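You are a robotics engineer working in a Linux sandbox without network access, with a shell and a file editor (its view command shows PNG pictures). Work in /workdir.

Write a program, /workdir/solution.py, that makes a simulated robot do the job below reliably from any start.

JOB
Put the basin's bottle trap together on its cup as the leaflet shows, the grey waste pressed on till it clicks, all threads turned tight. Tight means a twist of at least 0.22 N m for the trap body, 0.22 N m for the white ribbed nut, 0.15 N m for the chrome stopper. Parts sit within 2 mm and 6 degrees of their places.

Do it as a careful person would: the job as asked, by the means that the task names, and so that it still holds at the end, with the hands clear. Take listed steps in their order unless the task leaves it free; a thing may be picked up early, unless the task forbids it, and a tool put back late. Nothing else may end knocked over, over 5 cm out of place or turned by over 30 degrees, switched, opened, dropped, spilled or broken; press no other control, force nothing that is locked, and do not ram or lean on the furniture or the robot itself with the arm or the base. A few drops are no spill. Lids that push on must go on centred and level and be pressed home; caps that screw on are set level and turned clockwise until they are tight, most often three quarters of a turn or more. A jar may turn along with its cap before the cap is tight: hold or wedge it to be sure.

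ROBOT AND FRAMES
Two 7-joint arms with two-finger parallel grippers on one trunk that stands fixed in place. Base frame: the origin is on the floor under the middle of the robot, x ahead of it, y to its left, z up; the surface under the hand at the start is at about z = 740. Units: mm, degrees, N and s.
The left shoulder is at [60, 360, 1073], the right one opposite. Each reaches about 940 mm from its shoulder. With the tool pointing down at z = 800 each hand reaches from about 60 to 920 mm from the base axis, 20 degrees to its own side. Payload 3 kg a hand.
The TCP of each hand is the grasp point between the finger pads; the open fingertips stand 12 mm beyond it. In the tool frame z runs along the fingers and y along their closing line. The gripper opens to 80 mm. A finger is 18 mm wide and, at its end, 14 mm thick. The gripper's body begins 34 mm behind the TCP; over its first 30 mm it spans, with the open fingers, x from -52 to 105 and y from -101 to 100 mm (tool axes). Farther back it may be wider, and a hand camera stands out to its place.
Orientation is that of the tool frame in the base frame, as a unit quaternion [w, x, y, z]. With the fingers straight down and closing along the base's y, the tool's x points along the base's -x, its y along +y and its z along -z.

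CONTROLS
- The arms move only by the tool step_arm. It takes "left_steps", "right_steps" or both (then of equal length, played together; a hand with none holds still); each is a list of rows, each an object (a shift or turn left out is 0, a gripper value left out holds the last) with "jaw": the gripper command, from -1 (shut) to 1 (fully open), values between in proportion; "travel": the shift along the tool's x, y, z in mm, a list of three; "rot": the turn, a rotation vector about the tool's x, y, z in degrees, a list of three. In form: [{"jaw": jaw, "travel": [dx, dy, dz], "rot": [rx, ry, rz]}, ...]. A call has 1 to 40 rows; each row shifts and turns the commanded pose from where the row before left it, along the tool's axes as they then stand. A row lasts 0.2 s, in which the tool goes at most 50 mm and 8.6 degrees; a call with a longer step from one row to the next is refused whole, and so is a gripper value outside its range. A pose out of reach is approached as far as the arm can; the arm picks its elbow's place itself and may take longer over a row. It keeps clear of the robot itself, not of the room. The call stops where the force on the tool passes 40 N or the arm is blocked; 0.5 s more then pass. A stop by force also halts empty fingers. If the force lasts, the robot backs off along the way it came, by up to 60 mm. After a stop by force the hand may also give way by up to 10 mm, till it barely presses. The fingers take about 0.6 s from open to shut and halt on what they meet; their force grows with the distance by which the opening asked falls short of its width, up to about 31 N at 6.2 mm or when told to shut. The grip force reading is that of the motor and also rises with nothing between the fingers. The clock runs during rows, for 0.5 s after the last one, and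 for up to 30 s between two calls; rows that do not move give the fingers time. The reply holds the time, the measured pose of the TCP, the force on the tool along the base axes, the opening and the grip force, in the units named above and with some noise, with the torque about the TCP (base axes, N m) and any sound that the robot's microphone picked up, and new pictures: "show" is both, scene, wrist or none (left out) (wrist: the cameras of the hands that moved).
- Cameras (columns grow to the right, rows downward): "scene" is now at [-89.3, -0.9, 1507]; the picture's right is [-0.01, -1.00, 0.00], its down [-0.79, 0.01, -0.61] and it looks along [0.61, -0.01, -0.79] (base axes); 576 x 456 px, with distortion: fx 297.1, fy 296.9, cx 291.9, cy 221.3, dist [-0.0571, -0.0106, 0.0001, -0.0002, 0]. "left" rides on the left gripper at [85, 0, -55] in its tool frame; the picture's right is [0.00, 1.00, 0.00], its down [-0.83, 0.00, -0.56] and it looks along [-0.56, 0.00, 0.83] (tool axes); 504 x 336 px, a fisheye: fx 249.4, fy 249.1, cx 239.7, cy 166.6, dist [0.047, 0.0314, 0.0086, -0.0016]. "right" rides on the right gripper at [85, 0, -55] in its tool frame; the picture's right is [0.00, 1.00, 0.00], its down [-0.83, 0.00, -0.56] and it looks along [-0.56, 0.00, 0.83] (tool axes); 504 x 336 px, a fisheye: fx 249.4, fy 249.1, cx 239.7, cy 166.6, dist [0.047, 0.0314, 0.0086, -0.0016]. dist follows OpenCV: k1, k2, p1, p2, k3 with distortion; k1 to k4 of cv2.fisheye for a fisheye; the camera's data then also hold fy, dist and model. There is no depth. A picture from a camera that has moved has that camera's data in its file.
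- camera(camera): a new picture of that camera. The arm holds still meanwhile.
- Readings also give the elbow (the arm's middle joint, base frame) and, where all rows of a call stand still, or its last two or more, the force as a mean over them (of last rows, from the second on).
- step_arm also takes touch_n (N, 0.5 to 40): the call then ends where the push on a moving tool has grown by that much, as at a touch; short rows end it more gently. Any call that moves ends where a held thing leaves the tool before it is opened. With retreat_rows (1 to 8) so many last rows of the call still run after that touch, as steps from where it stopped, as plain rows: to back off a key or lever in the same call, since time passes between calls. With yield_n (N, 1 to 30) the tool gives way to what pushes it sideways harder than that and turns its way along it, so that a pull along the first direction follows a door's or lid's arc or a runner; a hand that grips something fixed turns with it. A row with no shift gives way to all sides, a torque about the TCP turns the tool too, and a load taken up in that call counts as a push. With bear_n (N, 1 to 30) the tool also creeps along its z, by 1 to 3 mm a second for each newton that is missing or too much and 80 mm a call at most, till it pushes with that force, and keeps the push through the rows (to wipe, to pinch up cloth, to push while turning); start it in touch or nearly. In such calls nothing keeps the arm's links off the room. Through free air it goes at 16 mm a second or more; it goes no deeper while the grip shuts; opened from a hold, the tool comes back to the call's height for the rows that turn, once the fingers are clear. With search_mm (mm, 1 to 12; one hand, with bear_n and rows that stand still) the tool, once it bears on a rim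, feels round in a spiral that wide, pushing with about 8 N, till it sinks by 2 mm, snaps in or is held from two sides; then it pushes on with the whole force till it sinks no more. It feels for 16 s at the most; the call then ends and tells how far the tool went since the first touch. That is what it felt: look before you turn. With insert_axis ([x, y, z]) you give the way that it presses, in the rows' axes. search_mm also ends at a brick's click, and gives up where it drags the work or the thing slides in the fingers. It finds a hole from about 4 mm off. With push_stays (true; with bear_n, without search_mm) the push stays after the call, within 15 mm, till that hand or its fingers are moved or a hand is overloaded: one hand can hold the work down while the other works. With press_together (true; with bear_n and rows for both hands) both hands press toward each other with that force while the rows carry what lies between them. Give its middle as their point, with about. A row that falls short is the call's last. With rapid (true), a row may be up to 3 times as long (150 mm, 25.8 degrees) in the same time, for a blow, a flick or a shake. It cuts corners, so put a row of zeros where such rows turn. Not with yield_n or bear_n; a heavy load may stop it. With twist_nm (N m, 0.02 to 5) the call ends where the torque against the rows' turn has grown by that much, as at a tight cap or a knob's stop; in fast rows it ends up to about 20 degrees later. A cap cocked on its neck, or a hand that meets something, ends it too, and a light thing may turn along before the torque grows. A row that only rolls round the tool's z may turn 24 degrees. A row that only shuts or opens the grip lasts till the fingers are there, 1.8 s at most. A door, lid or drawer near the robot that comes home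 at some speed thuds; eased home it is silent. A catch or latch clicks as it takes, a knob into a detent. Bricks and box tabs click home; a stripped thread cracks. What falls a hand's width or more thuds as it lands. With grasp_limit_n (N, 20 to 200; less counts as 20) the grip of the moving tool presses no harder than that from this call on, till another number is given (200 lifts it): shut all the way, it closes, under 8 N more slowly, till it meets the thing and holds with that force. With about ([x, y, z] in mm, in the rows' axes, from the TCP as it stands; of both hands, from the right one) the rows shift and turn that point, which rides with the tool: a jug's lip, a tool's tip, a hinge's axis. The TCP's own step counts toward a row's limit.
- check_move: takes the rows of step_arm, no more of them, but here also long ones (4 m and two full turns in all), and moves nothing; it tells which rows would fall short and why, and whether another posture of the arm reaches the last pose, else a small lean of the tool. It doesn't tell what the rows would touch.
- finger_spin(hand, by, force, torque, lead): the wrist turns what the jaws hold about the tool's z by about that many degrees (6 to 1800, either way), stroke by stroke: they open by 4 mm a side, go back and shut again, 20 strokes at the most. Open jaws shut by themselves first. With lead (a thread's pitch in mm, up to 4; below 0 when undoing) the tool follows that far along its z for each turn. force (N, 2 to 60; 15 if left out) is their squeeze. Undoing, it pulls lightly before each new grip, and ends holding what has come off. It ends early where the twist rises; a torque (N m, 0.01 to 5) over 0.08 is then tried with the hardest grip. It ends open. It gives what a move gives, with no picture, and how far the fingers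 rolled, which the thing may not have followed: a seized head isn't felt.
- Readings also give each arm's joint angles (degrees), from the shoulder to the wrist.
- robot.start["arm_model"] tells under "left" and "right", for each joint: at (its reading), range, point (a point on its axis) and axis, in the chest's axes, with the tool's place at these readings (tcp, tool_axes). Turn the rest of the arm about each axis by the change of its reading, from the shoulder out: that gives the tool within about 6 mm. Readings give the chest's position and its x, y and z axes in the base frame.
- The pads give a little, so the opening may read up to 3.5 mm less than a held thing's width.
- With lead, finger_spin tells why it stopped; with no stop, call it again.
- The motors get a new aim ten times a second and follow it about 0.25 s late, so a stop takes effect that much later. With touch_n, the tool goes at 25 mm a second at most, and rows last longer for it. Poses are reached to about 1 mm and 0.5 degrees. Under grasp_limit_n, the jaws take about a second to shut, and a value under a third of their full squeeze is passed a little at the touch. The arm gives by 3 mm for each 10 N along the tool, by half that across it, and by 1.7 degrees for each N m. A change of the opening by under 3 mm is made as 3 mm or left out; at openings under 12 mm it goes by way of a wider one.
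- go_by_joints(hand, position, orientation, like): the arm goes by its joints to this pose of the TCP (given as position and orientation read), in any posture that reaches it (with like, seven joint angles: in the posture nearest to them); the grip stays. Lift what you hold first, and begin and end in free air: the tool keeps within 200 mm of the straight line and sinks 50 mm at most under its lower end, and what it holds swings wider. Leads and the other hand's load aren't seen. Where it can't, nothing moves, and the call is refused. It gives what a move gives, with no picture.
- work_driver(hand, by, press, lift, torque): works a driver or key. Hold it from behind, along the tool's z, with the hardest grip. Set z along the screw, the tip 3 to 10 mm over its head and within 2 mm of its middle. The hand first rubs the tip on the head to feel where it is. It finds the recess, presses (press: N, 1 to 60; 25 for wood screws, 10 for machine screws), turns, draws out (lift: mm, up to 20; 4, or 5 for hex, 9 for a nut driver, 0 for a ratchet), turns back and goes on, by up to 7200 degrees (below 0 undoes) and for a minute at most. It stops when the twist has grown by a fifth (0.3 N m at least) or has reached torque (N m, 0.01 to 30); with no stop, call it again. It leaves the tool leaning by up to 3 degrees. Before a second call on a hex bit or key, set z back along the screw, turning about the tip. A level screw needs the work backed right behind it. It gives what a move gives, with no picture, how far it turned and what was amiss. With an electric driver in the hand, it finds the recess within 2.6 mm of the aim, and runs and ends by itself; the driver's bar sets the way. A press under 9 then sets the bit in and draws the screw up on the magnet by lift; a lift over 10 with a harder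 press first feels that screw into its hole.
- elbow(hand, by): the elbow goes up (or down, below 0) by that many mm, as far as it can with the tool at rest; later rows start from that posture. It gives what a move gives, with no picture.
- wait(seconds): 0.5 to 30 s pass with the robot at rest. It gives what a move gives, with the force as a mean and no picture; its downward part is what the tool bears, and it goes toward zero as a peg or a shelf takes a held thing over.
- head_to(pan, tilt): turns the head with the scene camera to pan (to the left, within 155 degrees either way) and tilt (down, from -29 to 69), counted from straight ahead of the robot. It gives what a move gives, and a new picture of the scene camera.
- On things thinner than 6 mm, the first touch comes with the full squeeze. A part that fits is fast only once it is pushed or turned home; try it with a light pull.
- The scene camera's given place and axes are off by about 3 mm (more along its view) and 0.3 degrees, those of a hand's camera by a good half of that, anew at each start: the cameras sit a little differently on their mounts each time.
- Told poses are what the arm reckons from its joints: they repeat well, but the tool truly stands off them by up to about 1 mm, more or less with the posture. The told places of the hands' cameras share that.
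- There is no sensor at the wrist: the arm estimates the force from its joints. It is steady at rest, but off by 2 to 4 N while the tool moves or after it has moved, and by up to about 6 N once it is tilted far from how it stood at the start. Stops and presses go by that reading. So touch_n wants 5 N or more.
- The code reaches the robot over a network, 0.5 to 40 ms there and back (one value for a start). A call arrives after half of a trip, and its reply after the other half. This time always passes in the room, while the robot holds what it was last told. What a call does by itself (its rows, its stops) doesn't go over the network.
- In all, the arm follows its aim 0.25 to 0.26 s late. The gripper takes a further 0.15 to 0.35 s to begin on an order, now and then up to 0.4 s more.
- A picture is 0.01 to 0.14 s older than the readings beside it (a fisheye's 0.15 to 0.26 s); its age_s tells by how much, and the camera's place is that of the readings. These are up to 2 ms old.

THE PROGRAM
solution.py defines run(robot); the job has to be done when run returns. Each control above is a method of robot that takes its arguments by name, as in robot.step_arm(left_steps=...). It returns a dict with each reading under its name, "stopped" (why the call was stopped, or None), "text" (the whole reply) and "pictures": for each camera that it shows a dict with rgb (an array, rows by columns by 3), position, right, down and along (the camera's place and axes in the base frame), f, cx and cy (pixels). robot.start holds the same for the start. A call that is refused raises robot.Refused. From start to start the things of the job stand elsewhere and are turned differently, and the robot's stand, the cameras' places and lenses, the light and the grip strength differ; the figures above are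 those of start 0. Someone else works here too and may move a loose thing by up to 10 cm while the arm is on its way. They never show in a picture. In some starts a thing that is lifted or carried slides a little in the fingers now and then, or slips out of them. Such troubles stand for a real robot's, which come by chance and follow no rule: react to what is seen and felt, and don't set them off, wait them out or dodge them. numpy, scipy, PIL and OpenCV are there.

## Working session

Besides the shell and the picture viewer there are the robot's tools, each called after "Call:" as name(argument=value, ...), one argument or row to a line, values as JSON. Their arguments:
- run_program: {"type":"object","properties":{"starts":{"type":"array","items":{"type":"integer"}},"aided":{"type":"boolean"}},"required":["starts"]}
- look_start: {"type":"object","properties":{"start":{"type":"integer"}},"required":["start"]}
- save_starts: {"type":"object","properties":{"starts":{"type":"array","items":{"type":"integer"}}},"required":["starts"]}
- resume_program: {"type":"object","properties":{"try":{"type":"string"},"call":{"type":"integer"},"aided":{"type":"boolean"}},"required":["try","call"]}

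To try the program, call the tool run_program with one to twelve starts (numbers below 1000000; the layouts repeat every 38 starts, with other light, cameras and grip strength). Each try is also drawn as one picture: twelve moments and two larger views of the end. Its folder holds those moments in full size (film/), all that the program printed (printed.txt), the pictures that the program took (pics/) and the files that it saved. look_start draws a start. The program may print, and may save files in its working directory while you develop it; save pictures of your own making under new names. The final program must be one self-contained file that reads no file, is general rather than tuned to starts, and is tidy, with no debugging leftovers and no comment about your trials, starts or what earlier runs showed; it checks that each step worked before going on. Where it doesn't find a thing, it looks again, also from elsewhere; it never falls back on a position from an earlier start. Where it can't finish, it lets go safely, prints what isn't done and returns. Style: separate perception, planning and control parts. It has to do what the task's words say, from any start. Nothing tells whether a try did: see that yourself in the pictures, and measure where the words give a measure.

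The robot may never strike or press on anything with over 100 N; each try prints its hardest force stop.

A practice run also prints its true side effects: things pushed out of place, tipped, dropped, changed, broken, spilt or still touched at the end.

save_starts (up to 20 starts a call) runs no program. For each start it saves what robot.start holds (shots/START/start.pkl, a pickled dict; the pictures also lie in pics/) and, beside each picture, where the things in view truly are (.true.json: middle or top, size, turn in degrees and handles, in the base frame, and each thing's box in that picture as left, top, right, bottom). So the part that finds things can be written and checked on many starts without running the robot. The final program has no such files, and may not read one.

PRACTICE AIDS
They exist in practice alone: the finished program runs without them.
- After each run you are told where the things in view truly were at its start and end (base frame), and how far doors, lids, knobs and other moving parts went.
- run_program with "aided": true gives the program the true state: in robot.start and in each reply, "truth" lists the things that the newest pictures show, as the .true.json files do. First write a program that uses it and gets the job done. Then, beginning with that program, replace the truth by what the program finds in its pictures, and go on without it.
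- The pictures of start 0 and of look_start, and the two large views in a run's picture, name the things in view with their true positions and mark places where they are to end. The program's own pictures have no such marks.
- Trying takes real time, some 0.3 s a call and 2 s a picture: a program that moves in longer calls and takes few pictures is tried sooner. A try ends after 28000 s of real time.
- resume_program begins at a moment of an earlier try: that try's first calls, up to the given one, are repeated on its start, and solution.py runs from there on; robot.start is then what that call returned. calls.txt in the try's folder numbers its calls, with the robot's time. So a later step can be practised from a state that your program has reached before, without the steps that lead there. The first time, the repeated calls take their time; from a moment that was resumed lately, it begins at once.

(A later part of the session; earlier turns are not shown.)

```bash
cd /workdir; ls; ls src dev; wc -l src/*
```

```text
dev
pics
runs
shots
solution.py
src
start0
tab.py
tab2.py
v.png
v2.png
v3.png
dev:
crop.py
e1.py
e10.py
e11.py
e12.py
e13.py
e14.py
e15.py
e16.py
e17.py
e18.py
e19.py
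e2.py
e20.py
e21.py
e22.py
e23.py
e24.py
e25.py
e3.py
e4.py
e5.py
e6.py
e7.py
e8.py
e9.py
kin0.py
layouts.py
lib0.py
lib1.py
measure.py
mont.py
vis0.py

src:
a_geometry.py
b_perception.py
c_planning.py
d_control.py
  192 src/a_geometry.py
    8 src/b_perception.py
  210 src/c_planning.py
  128 src/d_control.py
  538 total
```

```bash
cd /workdir; cat src/a_geometry.py src/b_perception.py
```

```text
"""Puts a basin's bottle trap together on its cup with a two-armed robot.

The file has five parts: geometry and shapes, perception, planning, control, and
the job itself. Units are mm, degrees, N and N m. A pose is a 4x4 matrix (or a
stack of them), in the base frame unless it says otherwise.
"""
import itertools
from dataclasses import dataclass

import cv2
import numpy as np
from scipy.spatial.transform import Rotation

# ======================================================================
# Geometry and shapes
# ======================================================================

X, Y, Z = np.eye(3)


class Trouble(Exception):
    """A step did not go as it should."""


def shift(x=0.0, y=0.0, z=0.0):
    pose = np.eye(4)
    pose[:3, 3] = x, y, z
    return pose


def turn(axis, degrees):
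    pose = np.eye(4)
    pose[:3, :3] = cv2.Rodrigues(np.radians(degrees) * np.asarray(axis, float))[0]
    return pose


def moved(pose, offset):
    """The pose shifted along the base axes."""
    pose = np.array(pose)
    pose[..., :3, 3] += offset
    return pose


def spun(pose, axis, degrees, about):
    """The pose turned about a line through the point `about`."""
    return moved(turn(axis, degrees) @ moved(pose, -about), about)


def carry(pose, points):
    """Points of a frame, in the frame that `pose` is given in."""
    return points @ np.swapaxes(pose[..., :3, :3], -1, -2) + pose[..., None, :3, 3]


def inverse(pose):
    return np.linalg.inv(pose)


def norm(vectors):
    return np.linalg.norm(vectors, axis=-1)


def tilt_of(pose):
    """Angle between the pose's z and the vertical."""
    return np.degrees(np.arccos(np.clip(pose[..., 2, 2], -1, 1)))


def heading_of(vector):
    return np.degrees(np.arctan2(vector[1], vector[0]))


def axis_angle(first, second):
    """Angle between the z axes of two poses."""
    return tilt_of(inverse(first) @ second)


def levelled(pose):
    """The pose with its z turned upright by the shortest way."""
    side = np.cross(pose[:3, 2], Z)
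    return spun(pose, side / (norm(side) + 1e-12), tilt_of(pose), pose[:3, 3])


def steps(count):
    """Evenly spread angles round a circle."""
    return np.arange(count) * 360.0 / count


TOOL_DOWN = turn(Y, 180)


@dataclass
class Piece:
    """A solid of revolution about the z of `frame`.

    tubes: (inner radius, outer radius, bottom, top) of the stuff it is made of.
    rims: (radius, height) of the circles that show as edges in a picture.
    """
    frame: np.ndarray
    tubes: list
    rims: list


class Shape:
    """A rigid thing made of pieces; its origin is the middle of its foot."""

    def __init__(self, *pieces):
        self.pieces = pieces
        circle = np.stack([np.cos(np.radians(steps(12))), np.sin(np.radians(steps(12)))], 1)
        self.hull = np.vstack([
            carry(piece.frame, np.c_[outer * circle, np.full(12, z)])
            for piece in pieces for _, outer, bottom, top in piece.tubes
            for z in np.linspace(bottom, top, 2 + int((top - bottom) / 25))])
        self.height = self.hull[:, 2].max()
        self.middle = np.array([0, 0, self.height / 2])
        self.reach = norm(self.hull - self.middle).max()

    def topped(self, other, height):
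        """This shape with another one sitting at that height."""
        return Shape(*self.pieces, *(Piece(shift(z=height) @ p.frame, p.tubes, p.rims)
                                     for p in other.pieces))

    def distance(self, points):
        """How far points (in the shape's frame) are from the stuff; 0 inside."""
        nearest = np.full(points.shape[:-1], np.inf)
        for piece in self.pieces:
            local = (points - piece.frame[:3, 3]) @ piece.frame[:3, :3]
            radius, z = np.hypot(local[..., 0], local[..., 1]), local[..., 2]
            for inner, outer, bottom, top in piece.tubes:
                across = np.maximum(np.maximum(inner - radius, radius - outer), 0)
                along = np.maximum(np.maximum(bottom - z, z - top), 0)
                nearest = np.minimum(nearest, np.hypot(across, along))
        return nearest

    def hides(self, points, eye, skin=0.25):
        """Which of the points the shape hides from the eye (both in its frame)."""
        hidden = np.zeros(len(points), bool)
        for piece in self.pieces:
            start = (points - piece.frame[:3, 3]) @ piece.frame[:3, :3]
            way = (eye - points) @ piece.frame[:3, :3] + 1e-9
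            inner, outer, bottom, top = np.array(piece.tubes, float).T[:, :, None]
            enter = (bottom + skin - start[:, 2]) / way[:, 2]
            leave = (top - skin - start[:, 2]) / way[:, 2]
            first = np.maximum(np.minimum(enter, leave), 0)
            last = np.minimum(np.maximum(enter, leave), 1)
            a = way[:, 0] ** 2 + way[:, 1] ** 2
            b = start[:, 0] * way[:, 0] + start[:, 1] * way[:, 1]
            c = start[:, 0] ** 2 + start[:, 1] ** 2
            closest = np.minimum(np.maximum(-b / a, first), last)
            near, at_first, at_last = ((a * t + 2 * b) * t + c for t in (closest, first, last))
            walled = (np.maximum(at_first, at_last) > (inner + skin) ** 2) | (inner == 0)
            hidden |= ((first < last) & (near < (outer - skin) ** 2) & walled).any(0)
        return hidden


def round_shape(tubes, rims):
    return Shape(Piece(np.eye(4), tubes, rims))


def ring_shape(inner, outer, height):
    return round_shape([(inner, outer, 0, height)],
                       [(r, z) for r in (inner, outer) for z in (0, height)])


SHAPES = {
    'cup': round_shape([(0, 26.7, 0, 3), (19, 26.7, 3, 36), (19, 22, 36, 52)],
                       [(26.7, 0), (26.7, 36), (22, 52), (19, 52)]),
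    'seal': ring_shape(22.6, 27, 5),
    'body': Shape(
        Piece(np.eye(4), [(22.5, 27.5, 0, 16), (0, 25, 16, 62), (16, 20.5, 62, 84)],
              [(27.5, 0), (22.5, 0), (27.5, 16), (25, 62), (20.5, 84), (16, 84)]),
        Piece(shift(z=36.5) @ turn(Y, 90), [(0, 17.5, 20, 43.5), (0, 21, 43.5, 57.5)],
              [(21, 43.5), (21, 57.5), (15, 57.5)])),
    'pipe': ring_shape(13, 15.5, 92),
    'washer': ring_shape(16, 20, 9),
    'nut': round_shape([(21, 24.7, 0, 19), (16, 24.7, 19, 22)],
                       [(24.7, 0), (21, 0), (24.7, 22), (16, 22)]),
    'waste': round_shape([(16, 20, 0, 24), (16, 27.5, 24, 29), (16, 19.5, 29, 33), (0, 16, 18, 22),
                          (0, 4, 22, 50)],
                         [(20, 0), (16, 0), (27.5, 24), (27.5, 29), (19.5, 33), (16, 33), (4, 50)]),
    'gasket': ring_shape(20, 27.5, 6),
    'strainer': round_shape([(4.5, 14, 0, 8), (4.5, 27.5, 8, 12)],
                            [(14, 0), (27.5, 8), (26.5, 12), (4.5, 12)]),
    'stopper': round_shape([(0, 10, 0, 14), (0, 18.5, 14, 24)], [(10, 0), (18.5, 14), (18.5, 24)]),
}

TABLE_Z = 740.0
BOARD_Z = 750.0
BOARD_HALF = np.array([140.0, 330.0])
RAIL_Z = 758.0
RAILS = round_shape([(0, 33, 0, RAIL_Z - BOARD_Z)], [])
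LEAFLET_HALF = 210.0          # half its width; its origin is the middle of its front edge
LEAFLET_TOP = np.array([135.0, 265.0])   # how far back and how high its upper edge is
LEAFLET_DEPTH = 193.0


CAMERA_MOUNT = shift(85, 0, -55) @ turn(Y, -34.25) @ turn(Z, 90)


class View:
    def __init__(self, picture, mount=None, tcp=None, gap=None):
        self.picture, self.tcp, self.gap = picture, tcp, gap
```

```bash
cd /workdir; cat src/c_planning.py src/d_control.py
```

```text
# ======================================================================
# Planning
# ======================================================================

class Kinematics:
    """Forward and inverse kinematics of one arm, for many postures at once."""

    def __init__(self, model, chest):
        self.zero = np.array(model['at'])
        self.low, self.high = np.array(model['range']).T
        self.points = carry(chest, np.array(model['point']))
        axes = np.array(model['axis']) @ chest[:3, :3].T
        self.axes = axes / norm(axes)[:, None]
        self.cross = np.array([np.cross(np.eye(3), axis) for axis in self.axes])
        tool = shift(*model['tcp'])
        tool[:3, :3] = Rotation.from_matrix(np.array(model['tool_axes']).T).as_matrix()
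        self.tool = chest @ tool

    def forward(self, joints):
        """Tool poses, and a point on and the direction of each joint's axis."""
        angles = np.radians(joints - self.zero)[:, :, None, None]
        turns = np.eye(3) + np.sin(angles) * self.cross + (1 - np.cos(angles)) * (self.cross @ self.cross)
        link = np.tile(np.eye(4), (len(joints), 1, 1))
        points, axes = np.empty((2, len(joints), 7, 3))
        for j in range(7):
            points[:, j] = link[:, :3, :3] @ self.points[j] + link[:, :3, 3]
            axes[:, j] = link[:, :3, :3] @ self.axes[j]
            link[:, :3, :3] = link[:, :3, :3] @ turns[:, j]
            link[:, :3, 3] = points[:, j] - link[:, :3, :3] @ self.points[j]
        return link @ self.tool, points, axes

    def solve(self, targets, joints, rounds=40):
        """Postures near `joints` for the target poses, and which of them get there."""
        joints = np.array(np.broadcast_to(joints, (len(targets), 7)), float)
        middle, half = (self.low + self.high) / 2, (self.high - self.low) / 2
        for left in range(rounds, -1, -1):
            tools, points, axes = self.forward(joints)
            twist = Rotation.from_matrix(targets[:, :3, :3] @ tools[:, :3, :3].transpose(0, 2, 1))
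            error = np.c_[(targets[:, :3, 3] - tools[:, :3, 3]) / 300, twist.as_rotvec()][..., None]
            if not left:
                break
            columns = np.concatenate([np.cross(axes, tools[:, None, :3, 3] - points) / 300, axes], 2)
            jacobian = columns.transpose(0, 2, 1)
            ease = -np.radians(joints) * [0, 0, 0.25, 0, 0.05, 0, 0] - 0.5 * ((joints - middle) / half) ** 7
            ease = ease[..., None] * (left > 8)
            step = (ease + columns @ np.linalg.solve(jacobian @ columns + 2e-3 * np.eye(6),
                                                     error - jacobian @ ease))[..., 0]
            step *= np.minimum(1, 0.4 / (abs(step).max(1, keepdims=True) + 1e-9))
            joints = np.clip(joints + np.degrees(step), self.low + 5, self.high - 5)
        return joints, norm(error[..., 0]) < 2e-3

    def strain(self, joints):
        """How awkward postures are: near limits, stretched out or with the elbow swung aside."""
        room = np.minimum(joints - self.low, self.high - joints)
        return ((np.maximum(25 - room, 0) ** 2).sum(-1) / 200 + (joints[..., 2] / 60) ** 2
                + (np.maximum(45 - joints[..., 3], 0) / 15) ** 2
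                + (np.maximum(20 - joints[..., 5], 0) / 10) ** 2)

    def postures(self, targets):
        """The easiest posture for each target pose and its strain (infinite out of reach)."""
        seeds = np.array([[0, 15, 0, 110, 0, 55, roll] for roll in (-160, -45, 70)], float)
        joints, reached = self.solve(np.repeat(targets, len(seeds), 0), np.tile(seeds, (len(targets), 1)))
        strain = np.where(reached, self.strain(joints), np.inf).reshape(len(targets), -1)
        best = np.arange(len(targets)) * len(seeds) + strain.argmin(1)
        return joints[best], strain.min(1)

    def arm_balls(self, joints):
        """Middles and radii of balls that cover the forearm and the wrist."""
        _, points, axes = self.forward(joints)
        elbow, wrist = points[:, 3], points[:, 5]
        middles = [wrist + share * (elbow - wrist) for share in (0, 0.25, 0.5, 0.75, 1)]
        middles += [wrist + 65 * side * axes[:, 5] for side in (-1, 1)]
        return np.stack(middles, 1), np.array([65, 70, 70, 70, 75, 55, 55], float)


def finger_balls(gap):
    """Balls (x, y, z, radius) in the tool frame that cover the fingers."""
    tips = [(x, out, z, 2) for x in (-7, 0, 7) for out in (2, 7.5, 13) for z in (10, 3, -4)]
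    shanks = [(x, out, z, 6) for x in (-4.5, 4.5) for out, z in ((14, -10), (19, -18), (20, -28), (8, -30))]
    finger = np.array(tips + shanks, float) + [0, gap / 2, 0, 0]
    return np.vstack([finger, finger * [1, -1, 1, 1]])


HAND_BALLS = np.array(
    [(x, y, -48, 14) for x in (-13, 0, 13) for y in np.linspace(-87, 87, 13)]      # front of the palm
    + [(0, y, -75, 31) for y in np.linspace(-72, 72, 7)]                           # back of the palm
    + [(-38, 0, -66, 18), (-38, 0, -84, 18)]                                       # cable box
    + [(88, 0, -60, 23), (55, 0, -80, 15)]                                         # camera and its stay
    + [(0, y, -122, 28) for y in (-60, 60)] + [(0, 0, -135, 50), (0, 0, -205, 60)],  # last two links
    float)


def hand_balls(gap):
    return np.vstack([finger_balls(gap), HAND_BALLS])


def room_of(distance, poses, balls):
    """The least free space round the balls at each pose, by a distance function."""
    return (distance(carry(poses, balls[:, :3])) - balls[:, 3]).min(-1)


@dataclass
class Thing:
    shape: Shape
    pose: np.ndarray

    @property
    def middle(self):
        return carry(self.pose, self.shape.middle[None])[0]

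    def distance(self, points):
        local = (points - self.pose[:3, 3]) @ self.pose[:3, :3]
        rough = norm(local - self.shape.middle) - self.shape.reach
        near = rough < 110
        rough[near] = self.shape.distance(local[near])
        return rough


class World:
    """Where everything is known to be."""

    def __init__(self):
        self.board = None
        self.leaflet = None
        self.rails = []
        self.things = {}

    def past_board(self, points):
        """How far points lie outside the board's outline, seen from above; below 0 inside."""
        local = (points - self.board[:3, 3]) @ self.board[:3, :2]
        return (abs(local) - BOARD_HALF).max(-1)

    def floor_at(self, points):
        return np.where(self.past_board(points) < 0, BOARD_Z, TABLE_Z)

    def floor_distance(self, points):
        distance = points[..., 2] - TABLE_Z
        if self.board is not None:
            distance = np.minimum(distance, np.maximum(self.past_board(points), points[..., 2] - BOARD_Z))
        for rails in self.rails:
            distance = np.minimum(distance, rails.distance(points))
        return distance

    def leaflet_distance(self, points):
        if self.leaflet is None:
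            return np.full(points.shape[:-1], np.inf)
        back, side, up = np.moveaxis((points - self.leaflet[:3, 3]) @ self.leaflet[:3, :3], -1, 0)
        face = (up * LEAFLET_TOP[0] - back * LEAFLET_TOP[1]) / norm(LEAFLET_TOP)
        return np.max([face, abs(side) - LEAFLET_HALF, up - LEAFLET_TOP[1], back - LEAFLET_DEPTH], 0) - 10

    def things_distance(self, points, but=()):
        distance = self.leaflet_distance(points)
        for name, thing in self.things.items():
            if name not in but:
                distance = np.minimum(distance, thing.distance(points))
        return distance

    def distance(self, points, but=()):
        return np.minimum(self.floor_distance(points), self.things_distance(points, but))


def arm_room(world, kinematics, joints):
    middles, radii = kinematics.arm_balls(joints)
    return (world.distance(middles) - radii).min(-1)


def plan_look(world, hand, target, distance, elevations=(75, 60), headings=steps(12), unlike=None):
    """Tool pose, posture and cost for a free view of the target, or None.

    `unlike` is a camera position that the new one should lie well to the side of.
    """
    cameras = np.array([shift(*target) @ turn(Z, heading) @ turn(Y, 90 + elevation) @ turn(Z, -90)
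                        @ shift(z=-distance) for elevation in elevations for heading in headings])
    tools = cameras @ turn(X, 6) @ inverse(hand.mount)
    sight = target + (cameras[:, None, :3, 3] - target) * np.linspace(75 / distance, 1, 8)[:, None]
    cost = np.maximum(35 - world.things_distance(sight).min(1), 0) / 5
    if unlike is not None:
        cost += np.maximum(0.75 - norm(cameras[:, :3, 3] - unlike) / distance, 0) * 12
    cost[room_of(world.distance, tools, hand.balls()) < 25] = np.inf
    joints, strain = hand.kinematics.postures(tools)
    cost += strain + norm(joints - hand.joints) / 150
    cost[arm_room(world, hand.kinematics, joints) < 25] = np.inf
    best = cost.argmin()
    return (tools[best], joints[best], cost[best]) if np.isfinite(cost[best]) else None


def plan_route(world, hand, goal, goal_joints):
    """How to get to a pose: (where to rise to, pose and posture to swing to), or None.

    The last bit, from the end of the swing to the goal, is a straight line.
    """
    kinematics, balls = hand.kinematics, hand.balls()
    ends = np.array([hand.pose, goal])
    wanted = min(25.0, room_of(world.distance, ends, balls).min() - 2)
    heights = np.array([0, 50, 110, 180, 260])
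    raised = [kinematics.solve(moved(np.tile(end, (len(heights), 1, 1)), heights[:, None] * Z), joints)[0]
              for end, joints in zip(ends, (hand.joints, goal_joints))]
    raised[0][0], raised[1][0] = hand.joints, goal_joints
    tools = [kinematics.forward(joints)[0] for joints in raised]
    tools[0][0], tools[1][0] = ends
    for up, down in sorted(itertools.product(range(len(heights)), repeat=2), key=sum):
        swing = np.linspace(raised[0][up], raised[1][down], 40)
        legs = np.vstack([np.linspace(hand.joints, raised[0][up], 8), np.linspace(raised[1][down], goal_joints, 8)])
        if (room_of(world.distance, kinematics.forward(swing)[0], balls).min() > 25
                and arm_room(world, kinematics, swing).min() > 15
                and room_of(world.distance, kinematics.forward(legs)[0], balls).min() > min(wanted, 6)):
            return tools[0][up] if up else None, tools[1][down], raised[1][down]
    return None


# ======================================================================
# Control
# ======================================================================

class Rig:
    """The robot and its newest readings."""

    def __init__(self, robot):
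        self.robot = robot
        self.readings = dict(robot.start)
        self.world = World()
        chest = shift(*robot.start['chest position'])
        chest[:3, :3] = np.array(robot.start['chest axes']).T
        self.hands = [Hand(self, side, Kinematics(robot.start['arm_model'][side], chest))
                      for side in ('left', 'right')]

    def call(self, control, **arguments):
        try:
            reply = getattr(self.robot, control)(**arguments)
        except self.robot.Refused as refusal:
            raise Trouble(f'{control} was refused: {refusal}') from refusal
        self.readings.update(reply)
        return reply

    def other(self, hand):
        return self.hands[hand is self.hands[0]]

    def look_ahead(self):
        """A picture of the table from the head."""
        return View(self.call('head_to', pan=0, tilt=46)['pictures']['scene'])


class Hand:
    """One arm with its gripper and its camera."""

    def __init__(self, rig, side, kinematics):
        self.rig, self.side, self.kinematics = rig, side, kinematics
        self.mount = CAMERA_MOUNT.copy()
        self.load = None          # the held Thing, with its pose in the tool frame
        self.parked = False

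    def reading(self, name):
        return np.array(self.rig.readings[f'{self.side}_{name}'], float)

    @property
    def pose(self):
        pose = shift(*self.reading('position'))
        pose[:3, :3] = Rotation.from_quat(np.roll(self.reading('orientation'), -1)).as_matrix()
        return pose

    @property
    def joints(self):
        return self.reading('joint angles')

    @property
    def gap(self):
        return float(self.reading('finger_gap'))

    def balls(self):
        """Balls in the tool frame that cover the hand and what it holds."""
        balls = hand_balls(self.gap)
        if self.load is None:
            return balls
        hull = carry(self.load.pose, self.load.shape.hull)
        return np.vstack([balls, np.c_[hull, np.ones(len(hull))]])

    def play(self, rows, **options):
        """Runs rows of step_arm, up to the first stop."""
        self.parked = False
        for first in range(0, len(rows), 40):
            reply = self.rig.call('step_arm', **{f'{self.side}_steps': rows[first:first + 40]}, **options)
            if reply['stopped']:
                break
        return reply

    def rows_to(self, target, stride, swivel=7.0):
        """Rows that lead straight from the present pose to the target."""
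        change = inverse(self.pose) @ target
        twist = Rotation.from_matrix(change[:3, :3]).as_rotvec()
        count = int(np.ceil(max(norm(change[:3, 3]) / stride, np.degrees(norm(twist)) / swivel, 1)))
        return [{'travel': (change[:3, 3] @ cv2.Rodrigues(twist * row / count)[0] / count).tolist(),
                 'rot': np.degrees(twist / count).tolist()} for row in range(count)]

    def move(self, target, stride=35.0, within=None):
        """Goes straight to a pose through free air; `within` (mm) asks for corrections at the end."""
        for _ in range(4):
            reply = self.play(self.rows_to(target, stride))
            if reply['stopped']:
                raise Trouble(f"the {self.side} hand was stopped: {reply['stopped']}")
            off = norm(self.pose[:3, 3] - target[:3, 3])
            if within is None or off < within:
                break
        if off > 6:
            raise Trouble(f'the {self.side} hand fell {off:.0f} mm short')

    def travel(self, goal, joints):
        """Goes to a pose anywhere, round and over what is in the way."""
        route = plan_route(self.rig.world, self, goal, joints)
        if route is None:
            raise Trouble(f'no free way for the {self.side} hand')
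        rise, end, end_joints = route
        if rise is not None:
            self.move(rise)
        self.parked = False
        reply = self.rig.call('go_by_joints', hand=self.side, position=end[:3, 3].tolist(),
                              orientation=np.roll(Rotation.from_matrix(end[:3, :3]).as_quat(), 1).tolist(),
                              like=end_joints.tolist())
        if reply['stopped']:
            raise Trouble(f"the {self.side} hand was stopped: {reply['stopped']}")
        if norm(self.pose[:3, 3] - goal[:3, 3]) > 3:
            self.move(goal)

    def park(self):
        """Goes up and to its own side, out of the other arm's way."""
        if not self.parked:
            goal = shift(400, 520 if self.side == 'left' else -520, 1130) @ TOOL_DOWN
            self.travel(goal, self.kinematics.postures(goal[None])[0][0])
            self.parked = True

    def set_gap(self, gap, limit=200):
        return self.play([{'jaw': float(np.clip(gap / 40 - 1, -1, 1))}], grasp_limit_n=limit)

    def look(self):
        """A picture from this hand's camera, with the arm at rest."""
        picture = self.play([{}], show='wrist')['pictures'][self.side]
        return View(picture, self.mount, self.pose[:3, 3], self.gap)
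```

```bash
cd /workdir; cat dev/lib1.py; echo -------; cat dev/vis0.py; echo ------; cat dev/layouts.py; echo -----; cat dev/mont.py; cat dev/crop.py; ls runs; cat shots/0/pics/000_left.json; cat shots/0/pics/000_scene.true.json
```

```text
import numpy as np, cv2, pickle, json
from scipy.spatial.transform import Rotation as Rot
def q2R(q): return Rot.from_quat([q[1],q[2],q[3],q[0]]).as_matrix()
def R2q(R):
    x,y,z,w=Rot.from_matrix(R).as_quat(); return [float(w),float(x),float(y),float(z)]
DOWN=np.diag([-1.,1.,-1.])
def Rz(a): return Rot.from_euler('z',a,degrees=True).as_matrix()
def Ry(a): return Rot.from_euler('y',a,degrees=True).as_matrix()
def Rx(a): return Rot.from_euler('x',a,degrees=True).as_matrix()
A=lambda *v: np.array(v,float)
class Bot:
    def __init__(s,robot):
        s.r=robot; s.last={}; s.n=0; s.truth={}; s.up(robot.start); s.cmd={}
        if 'left_position' not in s.last: s.up(robot.wait(seconds=0.5))
        for h in('left','right'): s.sync(h)
    def sync(s,h): s.cmd[h]=s.pose(h)
    def up(s,rep):
        s.last={**s.last,**rep}
        for t in rep.get('truth') or []: s.truth[t['name']]=t
        return rep
    def pose(s,h): return np.array(s.last[h+'_position'],float),q2R(s.last[h+'_orientation'])
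    def rows(s,h,p,R,step=45,astep=8,jaw=None):
        p0,R0=s.cmd[h]
        rv=Rot.from_matrix(R0.T@R).as_rotvec(degrees=True)
        n=int(max(1,np.ceil(np.linalg.norm(p-p0)/step),np.ceil(np.linalg.norm(rv)/astep)))
        rows=[];Rc=R0
        for i in range(n):
            row={'travel':[float(v) for v in Rc.T@(p-p0)/n],'rot':[float(v) for v in rv/n]}
            if jaw is not None: row['jaw']=jaw/40-1
            rows.append(row); Rc=Rc@Rot.from_rotvec(rv/n,degrees=True).as_matrix()
        return rows
    def move(s,h,p,R=None,step=45,astep=8,jaw=None,free=True,**kw):
        p=np.array(p,float); R=s.cmd[h][1] if R is None else R
        rows=s.rows(h,p,R,step,astep,jaw)
        for i in range(0,len(rows),40):
            rep=s.up(s.r.step_arm(**{h+'_steps':rows[i:i+40]},**kw))
            if rep['stopped']: print('STOPPED',rep['stopped']); s.sync(h); return rep
        s.cmd[h]=(p,R)
        e=np.linalg.norm(s.pose(h)[0]-p); ea=np.degrees(Rot.from_matrix(s.pose(h)[1].T@R).magnitude())
        if free and (e>1.5 or ea>1): print('OFF',round(e,1),round(ea,1),s.extra()); s.sync(h)
        if 'bear_n' in kw: s.sync(h)
        return rep
    def extra(s):
        return ' | '.join(l for l in s.last['text'].split('\n') if not l.startswith(('left_','right_','time','chest','head','truth')))
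    def by(s,h,d,**kw): return s.move(h,s.cmd[h][0]+np.array(d,float),None,**kw)
    def raw(s,h,rows,**kw):
        rep=s.up(s.r.step_arm(**{h+'_steps':rows},**kw)); s.sync(h); return rep
    def jaw(s,h,gap,n=1,**kw):
        return s.up(s.r.step_arm(**{h+'_steps':[{'jaw':float(np.clip(gap/40-1,-1,1))}]*n},**kw))
    def snap(s,cam,tag=''):
        rep=s.up(s.r.camera(camera=cam)); pic=rep['pictures'][cam]
        s.n+=1
        name=f'my_{s.n:02d}_{cam}_{tag}'
        cv2.imwrite(name+'.png',pic['rgb'][:,:,::-1])
        pickle.dump({'pic':pic,'truth':rep.get('truth'),'rep':{k:v for k,v in s.last.items() if k not in('pictures','truth')}},open(name+'.pkl','wb'))
        return pic
    def look(s,h,target,dist,yaw=0,pitch=90,tag='',roll=0):
        R=Rz(yaw)@Ry(pitch)@Rx(roll)@Ry(-55.7)@DOWN
        along=R@np.array([-0.5635,0,0.8261])
        p=np.array(target,float)-along*dist-R@np.array([85,0,-55.])
        s.move(h,p,R)
        return s.snap(h,tag)
    def st(s,h,tag=''):
        l=s.last
        print(tag,h[0],'t',l['time'],l[h+'_position'],'F',l[h+'_ft_force'],'T',l[h+'_ft_torque'],'gap',l[h+'_finger_gap'],l[h+'_grip_force'],s.extra())
    def tr(s,*names):
        for n in names:
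            t=[t for k,t in s.truth.items() if n in k][0]; print('   TRUE',n,t['centre'],'yaw',t['yaw'],'tilt',t['tilt'],t['foot_top_z'])
    def c(s,n): return np.array([t for k,t in s.truth.items() if n in k][0]['centre'],float)
-------
import numpy as np, cv2, pickle, glob
from scipy.spatial.transform import Rotation as Rot
class View:
    def __init__(s,pic):
        s.rgb=pic['rgb']; s.p=np.array(pic['position'],float)
        s.R=np.stack([pic['right'],pic['down'],pic['along']],1).astype(float)
        u,_,v=np.linalg.svd(s.R); s.R=u@v
        s.f=np.array([pic['f'],pic.get('fy',pic['f'])]); s.c=np.array([pic['cx'],pic['cy']]); s.k=np.array(pic['dist']); s.fish=pic['model']=='fisheye'
    def project(s,P):
        c=(P-s.p)@s.R; r=np.hypot(c[...,0],c[...,1])+1e-9; k=s.k
        if s.fish:
            t=np.arctan2(r,c[...,2]); t2=t*t; g=t*(1+t2*(k[0]+t2*(k[1]+t2*(k[2]+t2*k[3]))))/r
        else:
            r2=(r/c[...,2])**2; g=(1+r2*(k[0]+r2*k[1]))/c[...,2]
        return c[...,:2]*g[...,None]*s.f+s.c
def load(f):
    d=pickle.load(open(f,'rb')); return View(d['pic'])
def rect(v,c,up,half,res):
    """virtual pinhole looking at c"""
    a=c-v.p; d=np.linalg.norm(a); a/=d
    r=np.cross(a,up); r/=np.linalg.norm(r); dn=np.cross(a,r)
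    g=np.arange(-half,half,res)
    P=c+g[None,:,None]*r+g[:,None,None]*dn
    uv=v.project(P).astype(np.float32)
    im=cv2.remap(v.rgb,uv[...,0],uv[...,1],cv2.INTER_CUBIC)
    def pr(Q):
        q=Q-v.p; z=q@a
        return np.stack([(q@r*d/z+half)/res,(q@dn*d/z+half)/res],-1)
    return im,pr
------
import json,pickle
import numpy as np
SHORT={'trap cup':'cup','red seal':'seal','trap body':'body','chrome pipe':'pipe','blue washer':'washer','white ribbed nut':'nut','grey waste':'waste','black gasket':'gasket','chrome strainer':'strainer','chrome stopper':'stopper','trap parts board':'board','trap leaflet':'leaflet'}
def layout(s):
    T={}
    for c in ['scene','left','right']:
        for t in json.load(open(f'/workdir/shots/{s}/pics/000_{c}.true.json'))['things']:
            T.setdefault(SHORT.get(t['name'],t['name']),t)
    return T
if __name__=='__main__':
    names='seal body pipe washer nut waste gasket strainer stopper'.split()
    for s in range(38):
        T=layout(s); c=np.array(T['cup']['centre'][:2])
        C={n:np.array(T[n]['centre'][:2]) for n in names if n in T}
        near=min((np.linalg.norm(C[a]-C[b]),a,b) for a in C for b in C if a<b)
        print('%2d'%s,c.astype(int),' '.join('%s %3d/%d'%(n[:4],np.linalg.norm(C[n]-c),T[n]['tilt']) if n in C else n+' ---' for n in names),'| %d %s %s'%near,[k for k in T if k not in names+['cup','board','leaflet']])
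-----
import sys,cv2,numpy as np
# mont.py out cols scale rot files...
out,cols,sc,rot=sys.argv[1],int(sys.argv[2]),float(sys.argv[3]),int(sys.argv[4])
ims=[]
for f in sys.argv[5:]:
    im=cv2.imread(f)
    if rot and 'scene' not in f: im=im[::-1,::-1]
    im=cv2.resize(im,None,fx=sc,fy=sc,interpolation=cv2.INTER_CUBIC)
    cv2.putText(im,f.split('/')[-1][:-4],(3,12),0,0.45,(0,255,255),1)
    ims.append(im)
h=max(i.shape[0] for i in ims);w=max(i.shape[1] for i in ims)
rows=(len(ims)+cols-1)//cols
M=np.zeros((rows*h,cols*w,3),np.uint8)
for k,i in enumerate(ims): M[k//cols*h:k//cols*h+i.shape[0],k%cols*w:k%cols*w+i.shape[1]]=i
cv2.imwrite(out,M)
import sys,cv2,numpy as np
# crop.py out cols half scale files...   (centre crops, turned upright, brightened)
out,cols,half,sc=sys.argv[1],int(sys.argv[2]),int(sys.argv[3]),float(sys.argv[4])
ims=[]
for f in sys.argv[5:]:
    im=cv2.imread(f)[167-half:167+half,240-half:240+half][::-1,::-1]
    im=(255*(im/255.)**0.65).astype(np.uint8)
    im=cv2.resize(im,None,fx=sc,fy=sc,interpolation=cv2.INTER_CUBIC)
    cv2.putText(im,f.split('/')[-1][:-4],(3,12),0,0.45,(0,255,255),1)
    ims.append(im)
h=max(i.shape[0] for i in ims);w=max(i.shape[1] for i in ims)
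rows=(len(ims)+cols-1)//cols
M=np.zeros((rows*h,cols*w,3),np.uint8)
for k,i in enumerate(ims): M[k//cols*h:k//cols*h+i.shape[0],k%cols*w:k%cols*w+i.shape[1]]=i
cv2.imwrite(out,M)
002_start1
004_start0
005_start0
006_start0
007_start0
008_start0
009_start0
010_start0
011_start0
012_start0
013_start0
014_start0
015_start0
016_start0
017_start0
018_start0
019_start0
020_start0
021_start0
022_start0
023_start0
024_start0
025_start0
026_start0
027_start0
028_start0
029_start0
030_start0
031_start0
{"position": [510.5, 342.9, 1120.6], "right": [0.0019, 1.0, -0.0017], "down": [0.826, -0.0006, 0.5635], "along": [0.5635, -0.0025, -0.8261], "f": 249.4, "cx": 239.7, "cy": 166.6, "fy": 249.1, "dist": [0.047, 0.0314, 0.0086, -0.0016], "model": "fisheye", "age_s": 0.245}{"time_s": 0.0, "things": [{"name": "trap cup", "centre": [539.0, -2.0, 776.0], "size": [54.0, 54.0, 52.0], "yaw": -110.0, "tilt": 0, "foot_top_z": [750.0, 802.0], "box": [281, 196, 298, 217]}, {"name": "red seal", "centre": [440.0, 163.0, 760.0], "size": [54.0, 54.0, 5.0], "yaw": -84.0, "tilt": 0, "foot_top_z": [758.0, 763.0], "box": [227, 227, 246, 242]}, {"name": "chrome pipe", "centre": [354.0, 48.0, 786.0], "size": [31.0, 31.0, 92.0], "yaw": 3.0, "tilt": 0, "foot_top_z": [740.0, 832.0], "box": [266, 240, 279, 267]}, {"name": "blue washer", "centre": [464.0, -305.0, 754.0], "size": [40.0, 40.0, 9.0], "yaw": 38.0, "tilt": 0, "foot_top_z": [750.0, 759.0], "box": [379, 222, 392, 234]}, {"name": "black gasket", "centre": [619.0, -231.0, 761.0], "size": [55.0, 55.0, 6.0], "yaw": -84.0, "tilt": 0, "foot_top_z": [758.0, 764.0], "box": [348, 185, 364, 198]}, {"name": "chrome strainer", "centre": [579.0, 98.0, 756.0], "size": [54.0, 54.0, 12.0], "yaw": 99.0, "tilt": 0, "foot_top_z": [750.0, 762.0], "box": [252, 194, 269, 207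]}, {"name": "trap body", "centre": [421.0, 367.0, 767.0], "size": [85.0, 55.0, 84.0], "yaw": 9.0, "tilt": 88, "foot_top_z": [732.0, 803.0], "box": [151, 225, 185, 253]}, {"name": "white ribbed nut", "centre": [466.0, 247.0, 761.0], "size": [50.0, 50.0, 22.0], "yaw": -176.0, "tilt": 0, "foot_top_z": [750.0, 772.0], "box": [202, 219, 220, 236]}, {"name": "grey waste", "centre": [638.0, -52.0, 775.0], "size": [55.0, 55.0, 50.0], "yaw": -110.0, "tilt": 0, "foot_top_z": [750.0, 800.0], "box": [296, 178, 312, 194]}, {"name": "chrome stopper", "centre": [529.0, -144.0, 762.0], "size": [37.0, 37.0, 24.0], "yaw": 76.0, "tilt": 0, "foot_top_z": [750.0, 774.0], "box": [328, 205, 339, 216]}, {"name": "trap leaflet", "centre": [854.0, -34.0, 873.0], "size": [420.0, 193.0, 265.0], "yaw": -85.0, "tilt": 0, "foot_top_z": [740.0, 1005.0], "box": [235, 80, 356, 172]}, {"name": "trap parts board", "centre": [524.0, 21.0, 749.0], "size": [660.0, 280.0, 18.0], "yaw": -84.0, "tilt": 0, "foot_top_z": [740.0, 758.0], "box": [176, 178, 393, 262]}]}
```

View /workdir/start0/pics/000_scene.png

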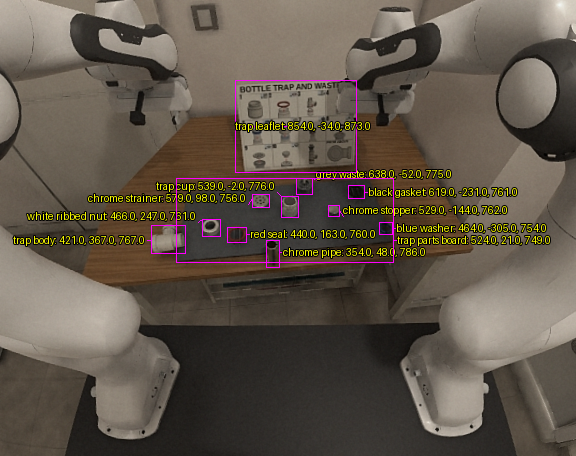

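```bash
cd /workdir; ls runs/006_start0 | head -100; python3 dev/mont.py v.png 4 0.9 1 $(ls runs/006_start0/my_*.png | head -20)
```

```text
calls.txt
film
film.png
my_01_left_body.pkl
my_01_left_body.png
my_02_left_body.pkl
my_02_left_body.png
my_03_left_body.pkl
my_03_left_body.png
my_04_left_body.pkl
my_04_left_body.png
my_05_left_nut.pkl
my_05_left_nut.png
my_06_left_nut.pkl
my_06_left_nut.png
my_07_left_nut.pkl
my_07_left_nut.png
my_08_left_nut.pkl
my_08_left_nut.png
my_09_left_seal.pkl
my_09_left_seal.png
my_10_left_seal.pkl
my_10_left_seal.png
my_11_left_seal.pkl
my_11_left_seal.png
my_12_left_seal.pkl
my_12_left_seal.png
my_13_left_strainer.pkl
my_13_left_strainer.png
my_14_left_strainer.pkl
my_14_left_strainer.png
my_15_left_strainer.pkl
my_15_left_strainer.png
my_16_left_strainer.pkl
my_16_left_strainer.png
my_17_left_cup.pkl
my_17_left_cup.png
my_18_left_cup.pkl
my_18_left_cup.png
my_19_left_cup.pkl
my_19_left_cup.png
my_20_left_cup.pkl
my_20_left_cup.png
my_21_right_pipe.pkl
my_21_right_pipe.png
my_22_right_pipe.pkl
my_22_right_pipe.png
my_23_right_pipe.pkl
my_23_right_pipe.png
my_24_right_pipe.pkl
my_24_right_pipe.png
my_25_right_washer.pkl
my_25_right_washer.png
my_26_right_washer.pkl
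my_26_right_washer.png
my_27_right_washer.pkl
my_27_right_washer.png
my_28_right_washer.pkl
my_28_right_washer.png
my_29_right_gasket.pkl
my_29_right_gasket.png
my_30_right_gasket.pkl
my_30_right_gasket.png
my_31_right_gasket.pkl
my_31_right_gasket.png
my_32_right_gasket.pkl
my_32_right_gasket.png
my_33_right_stopper.pkl
my_33_right_stopper.png
my_34_right_stopper.pkl
my_34_right_stopper.png
my_35_right_stopper.pkl
my_35_right_stopper.png
my_36_right_stopper.pkl
my_36_right_stopper.png
my_37_right_waste.pkl
my_37_right_waste.png
my_38_right_waste.pkl
my_38_right_waste.png
my_39_right_waste.pkl
my_39_right_waste.png
my_40_right_waste.pkl
my_40_right_waste.png
pics
printed.txt
solution.py
```

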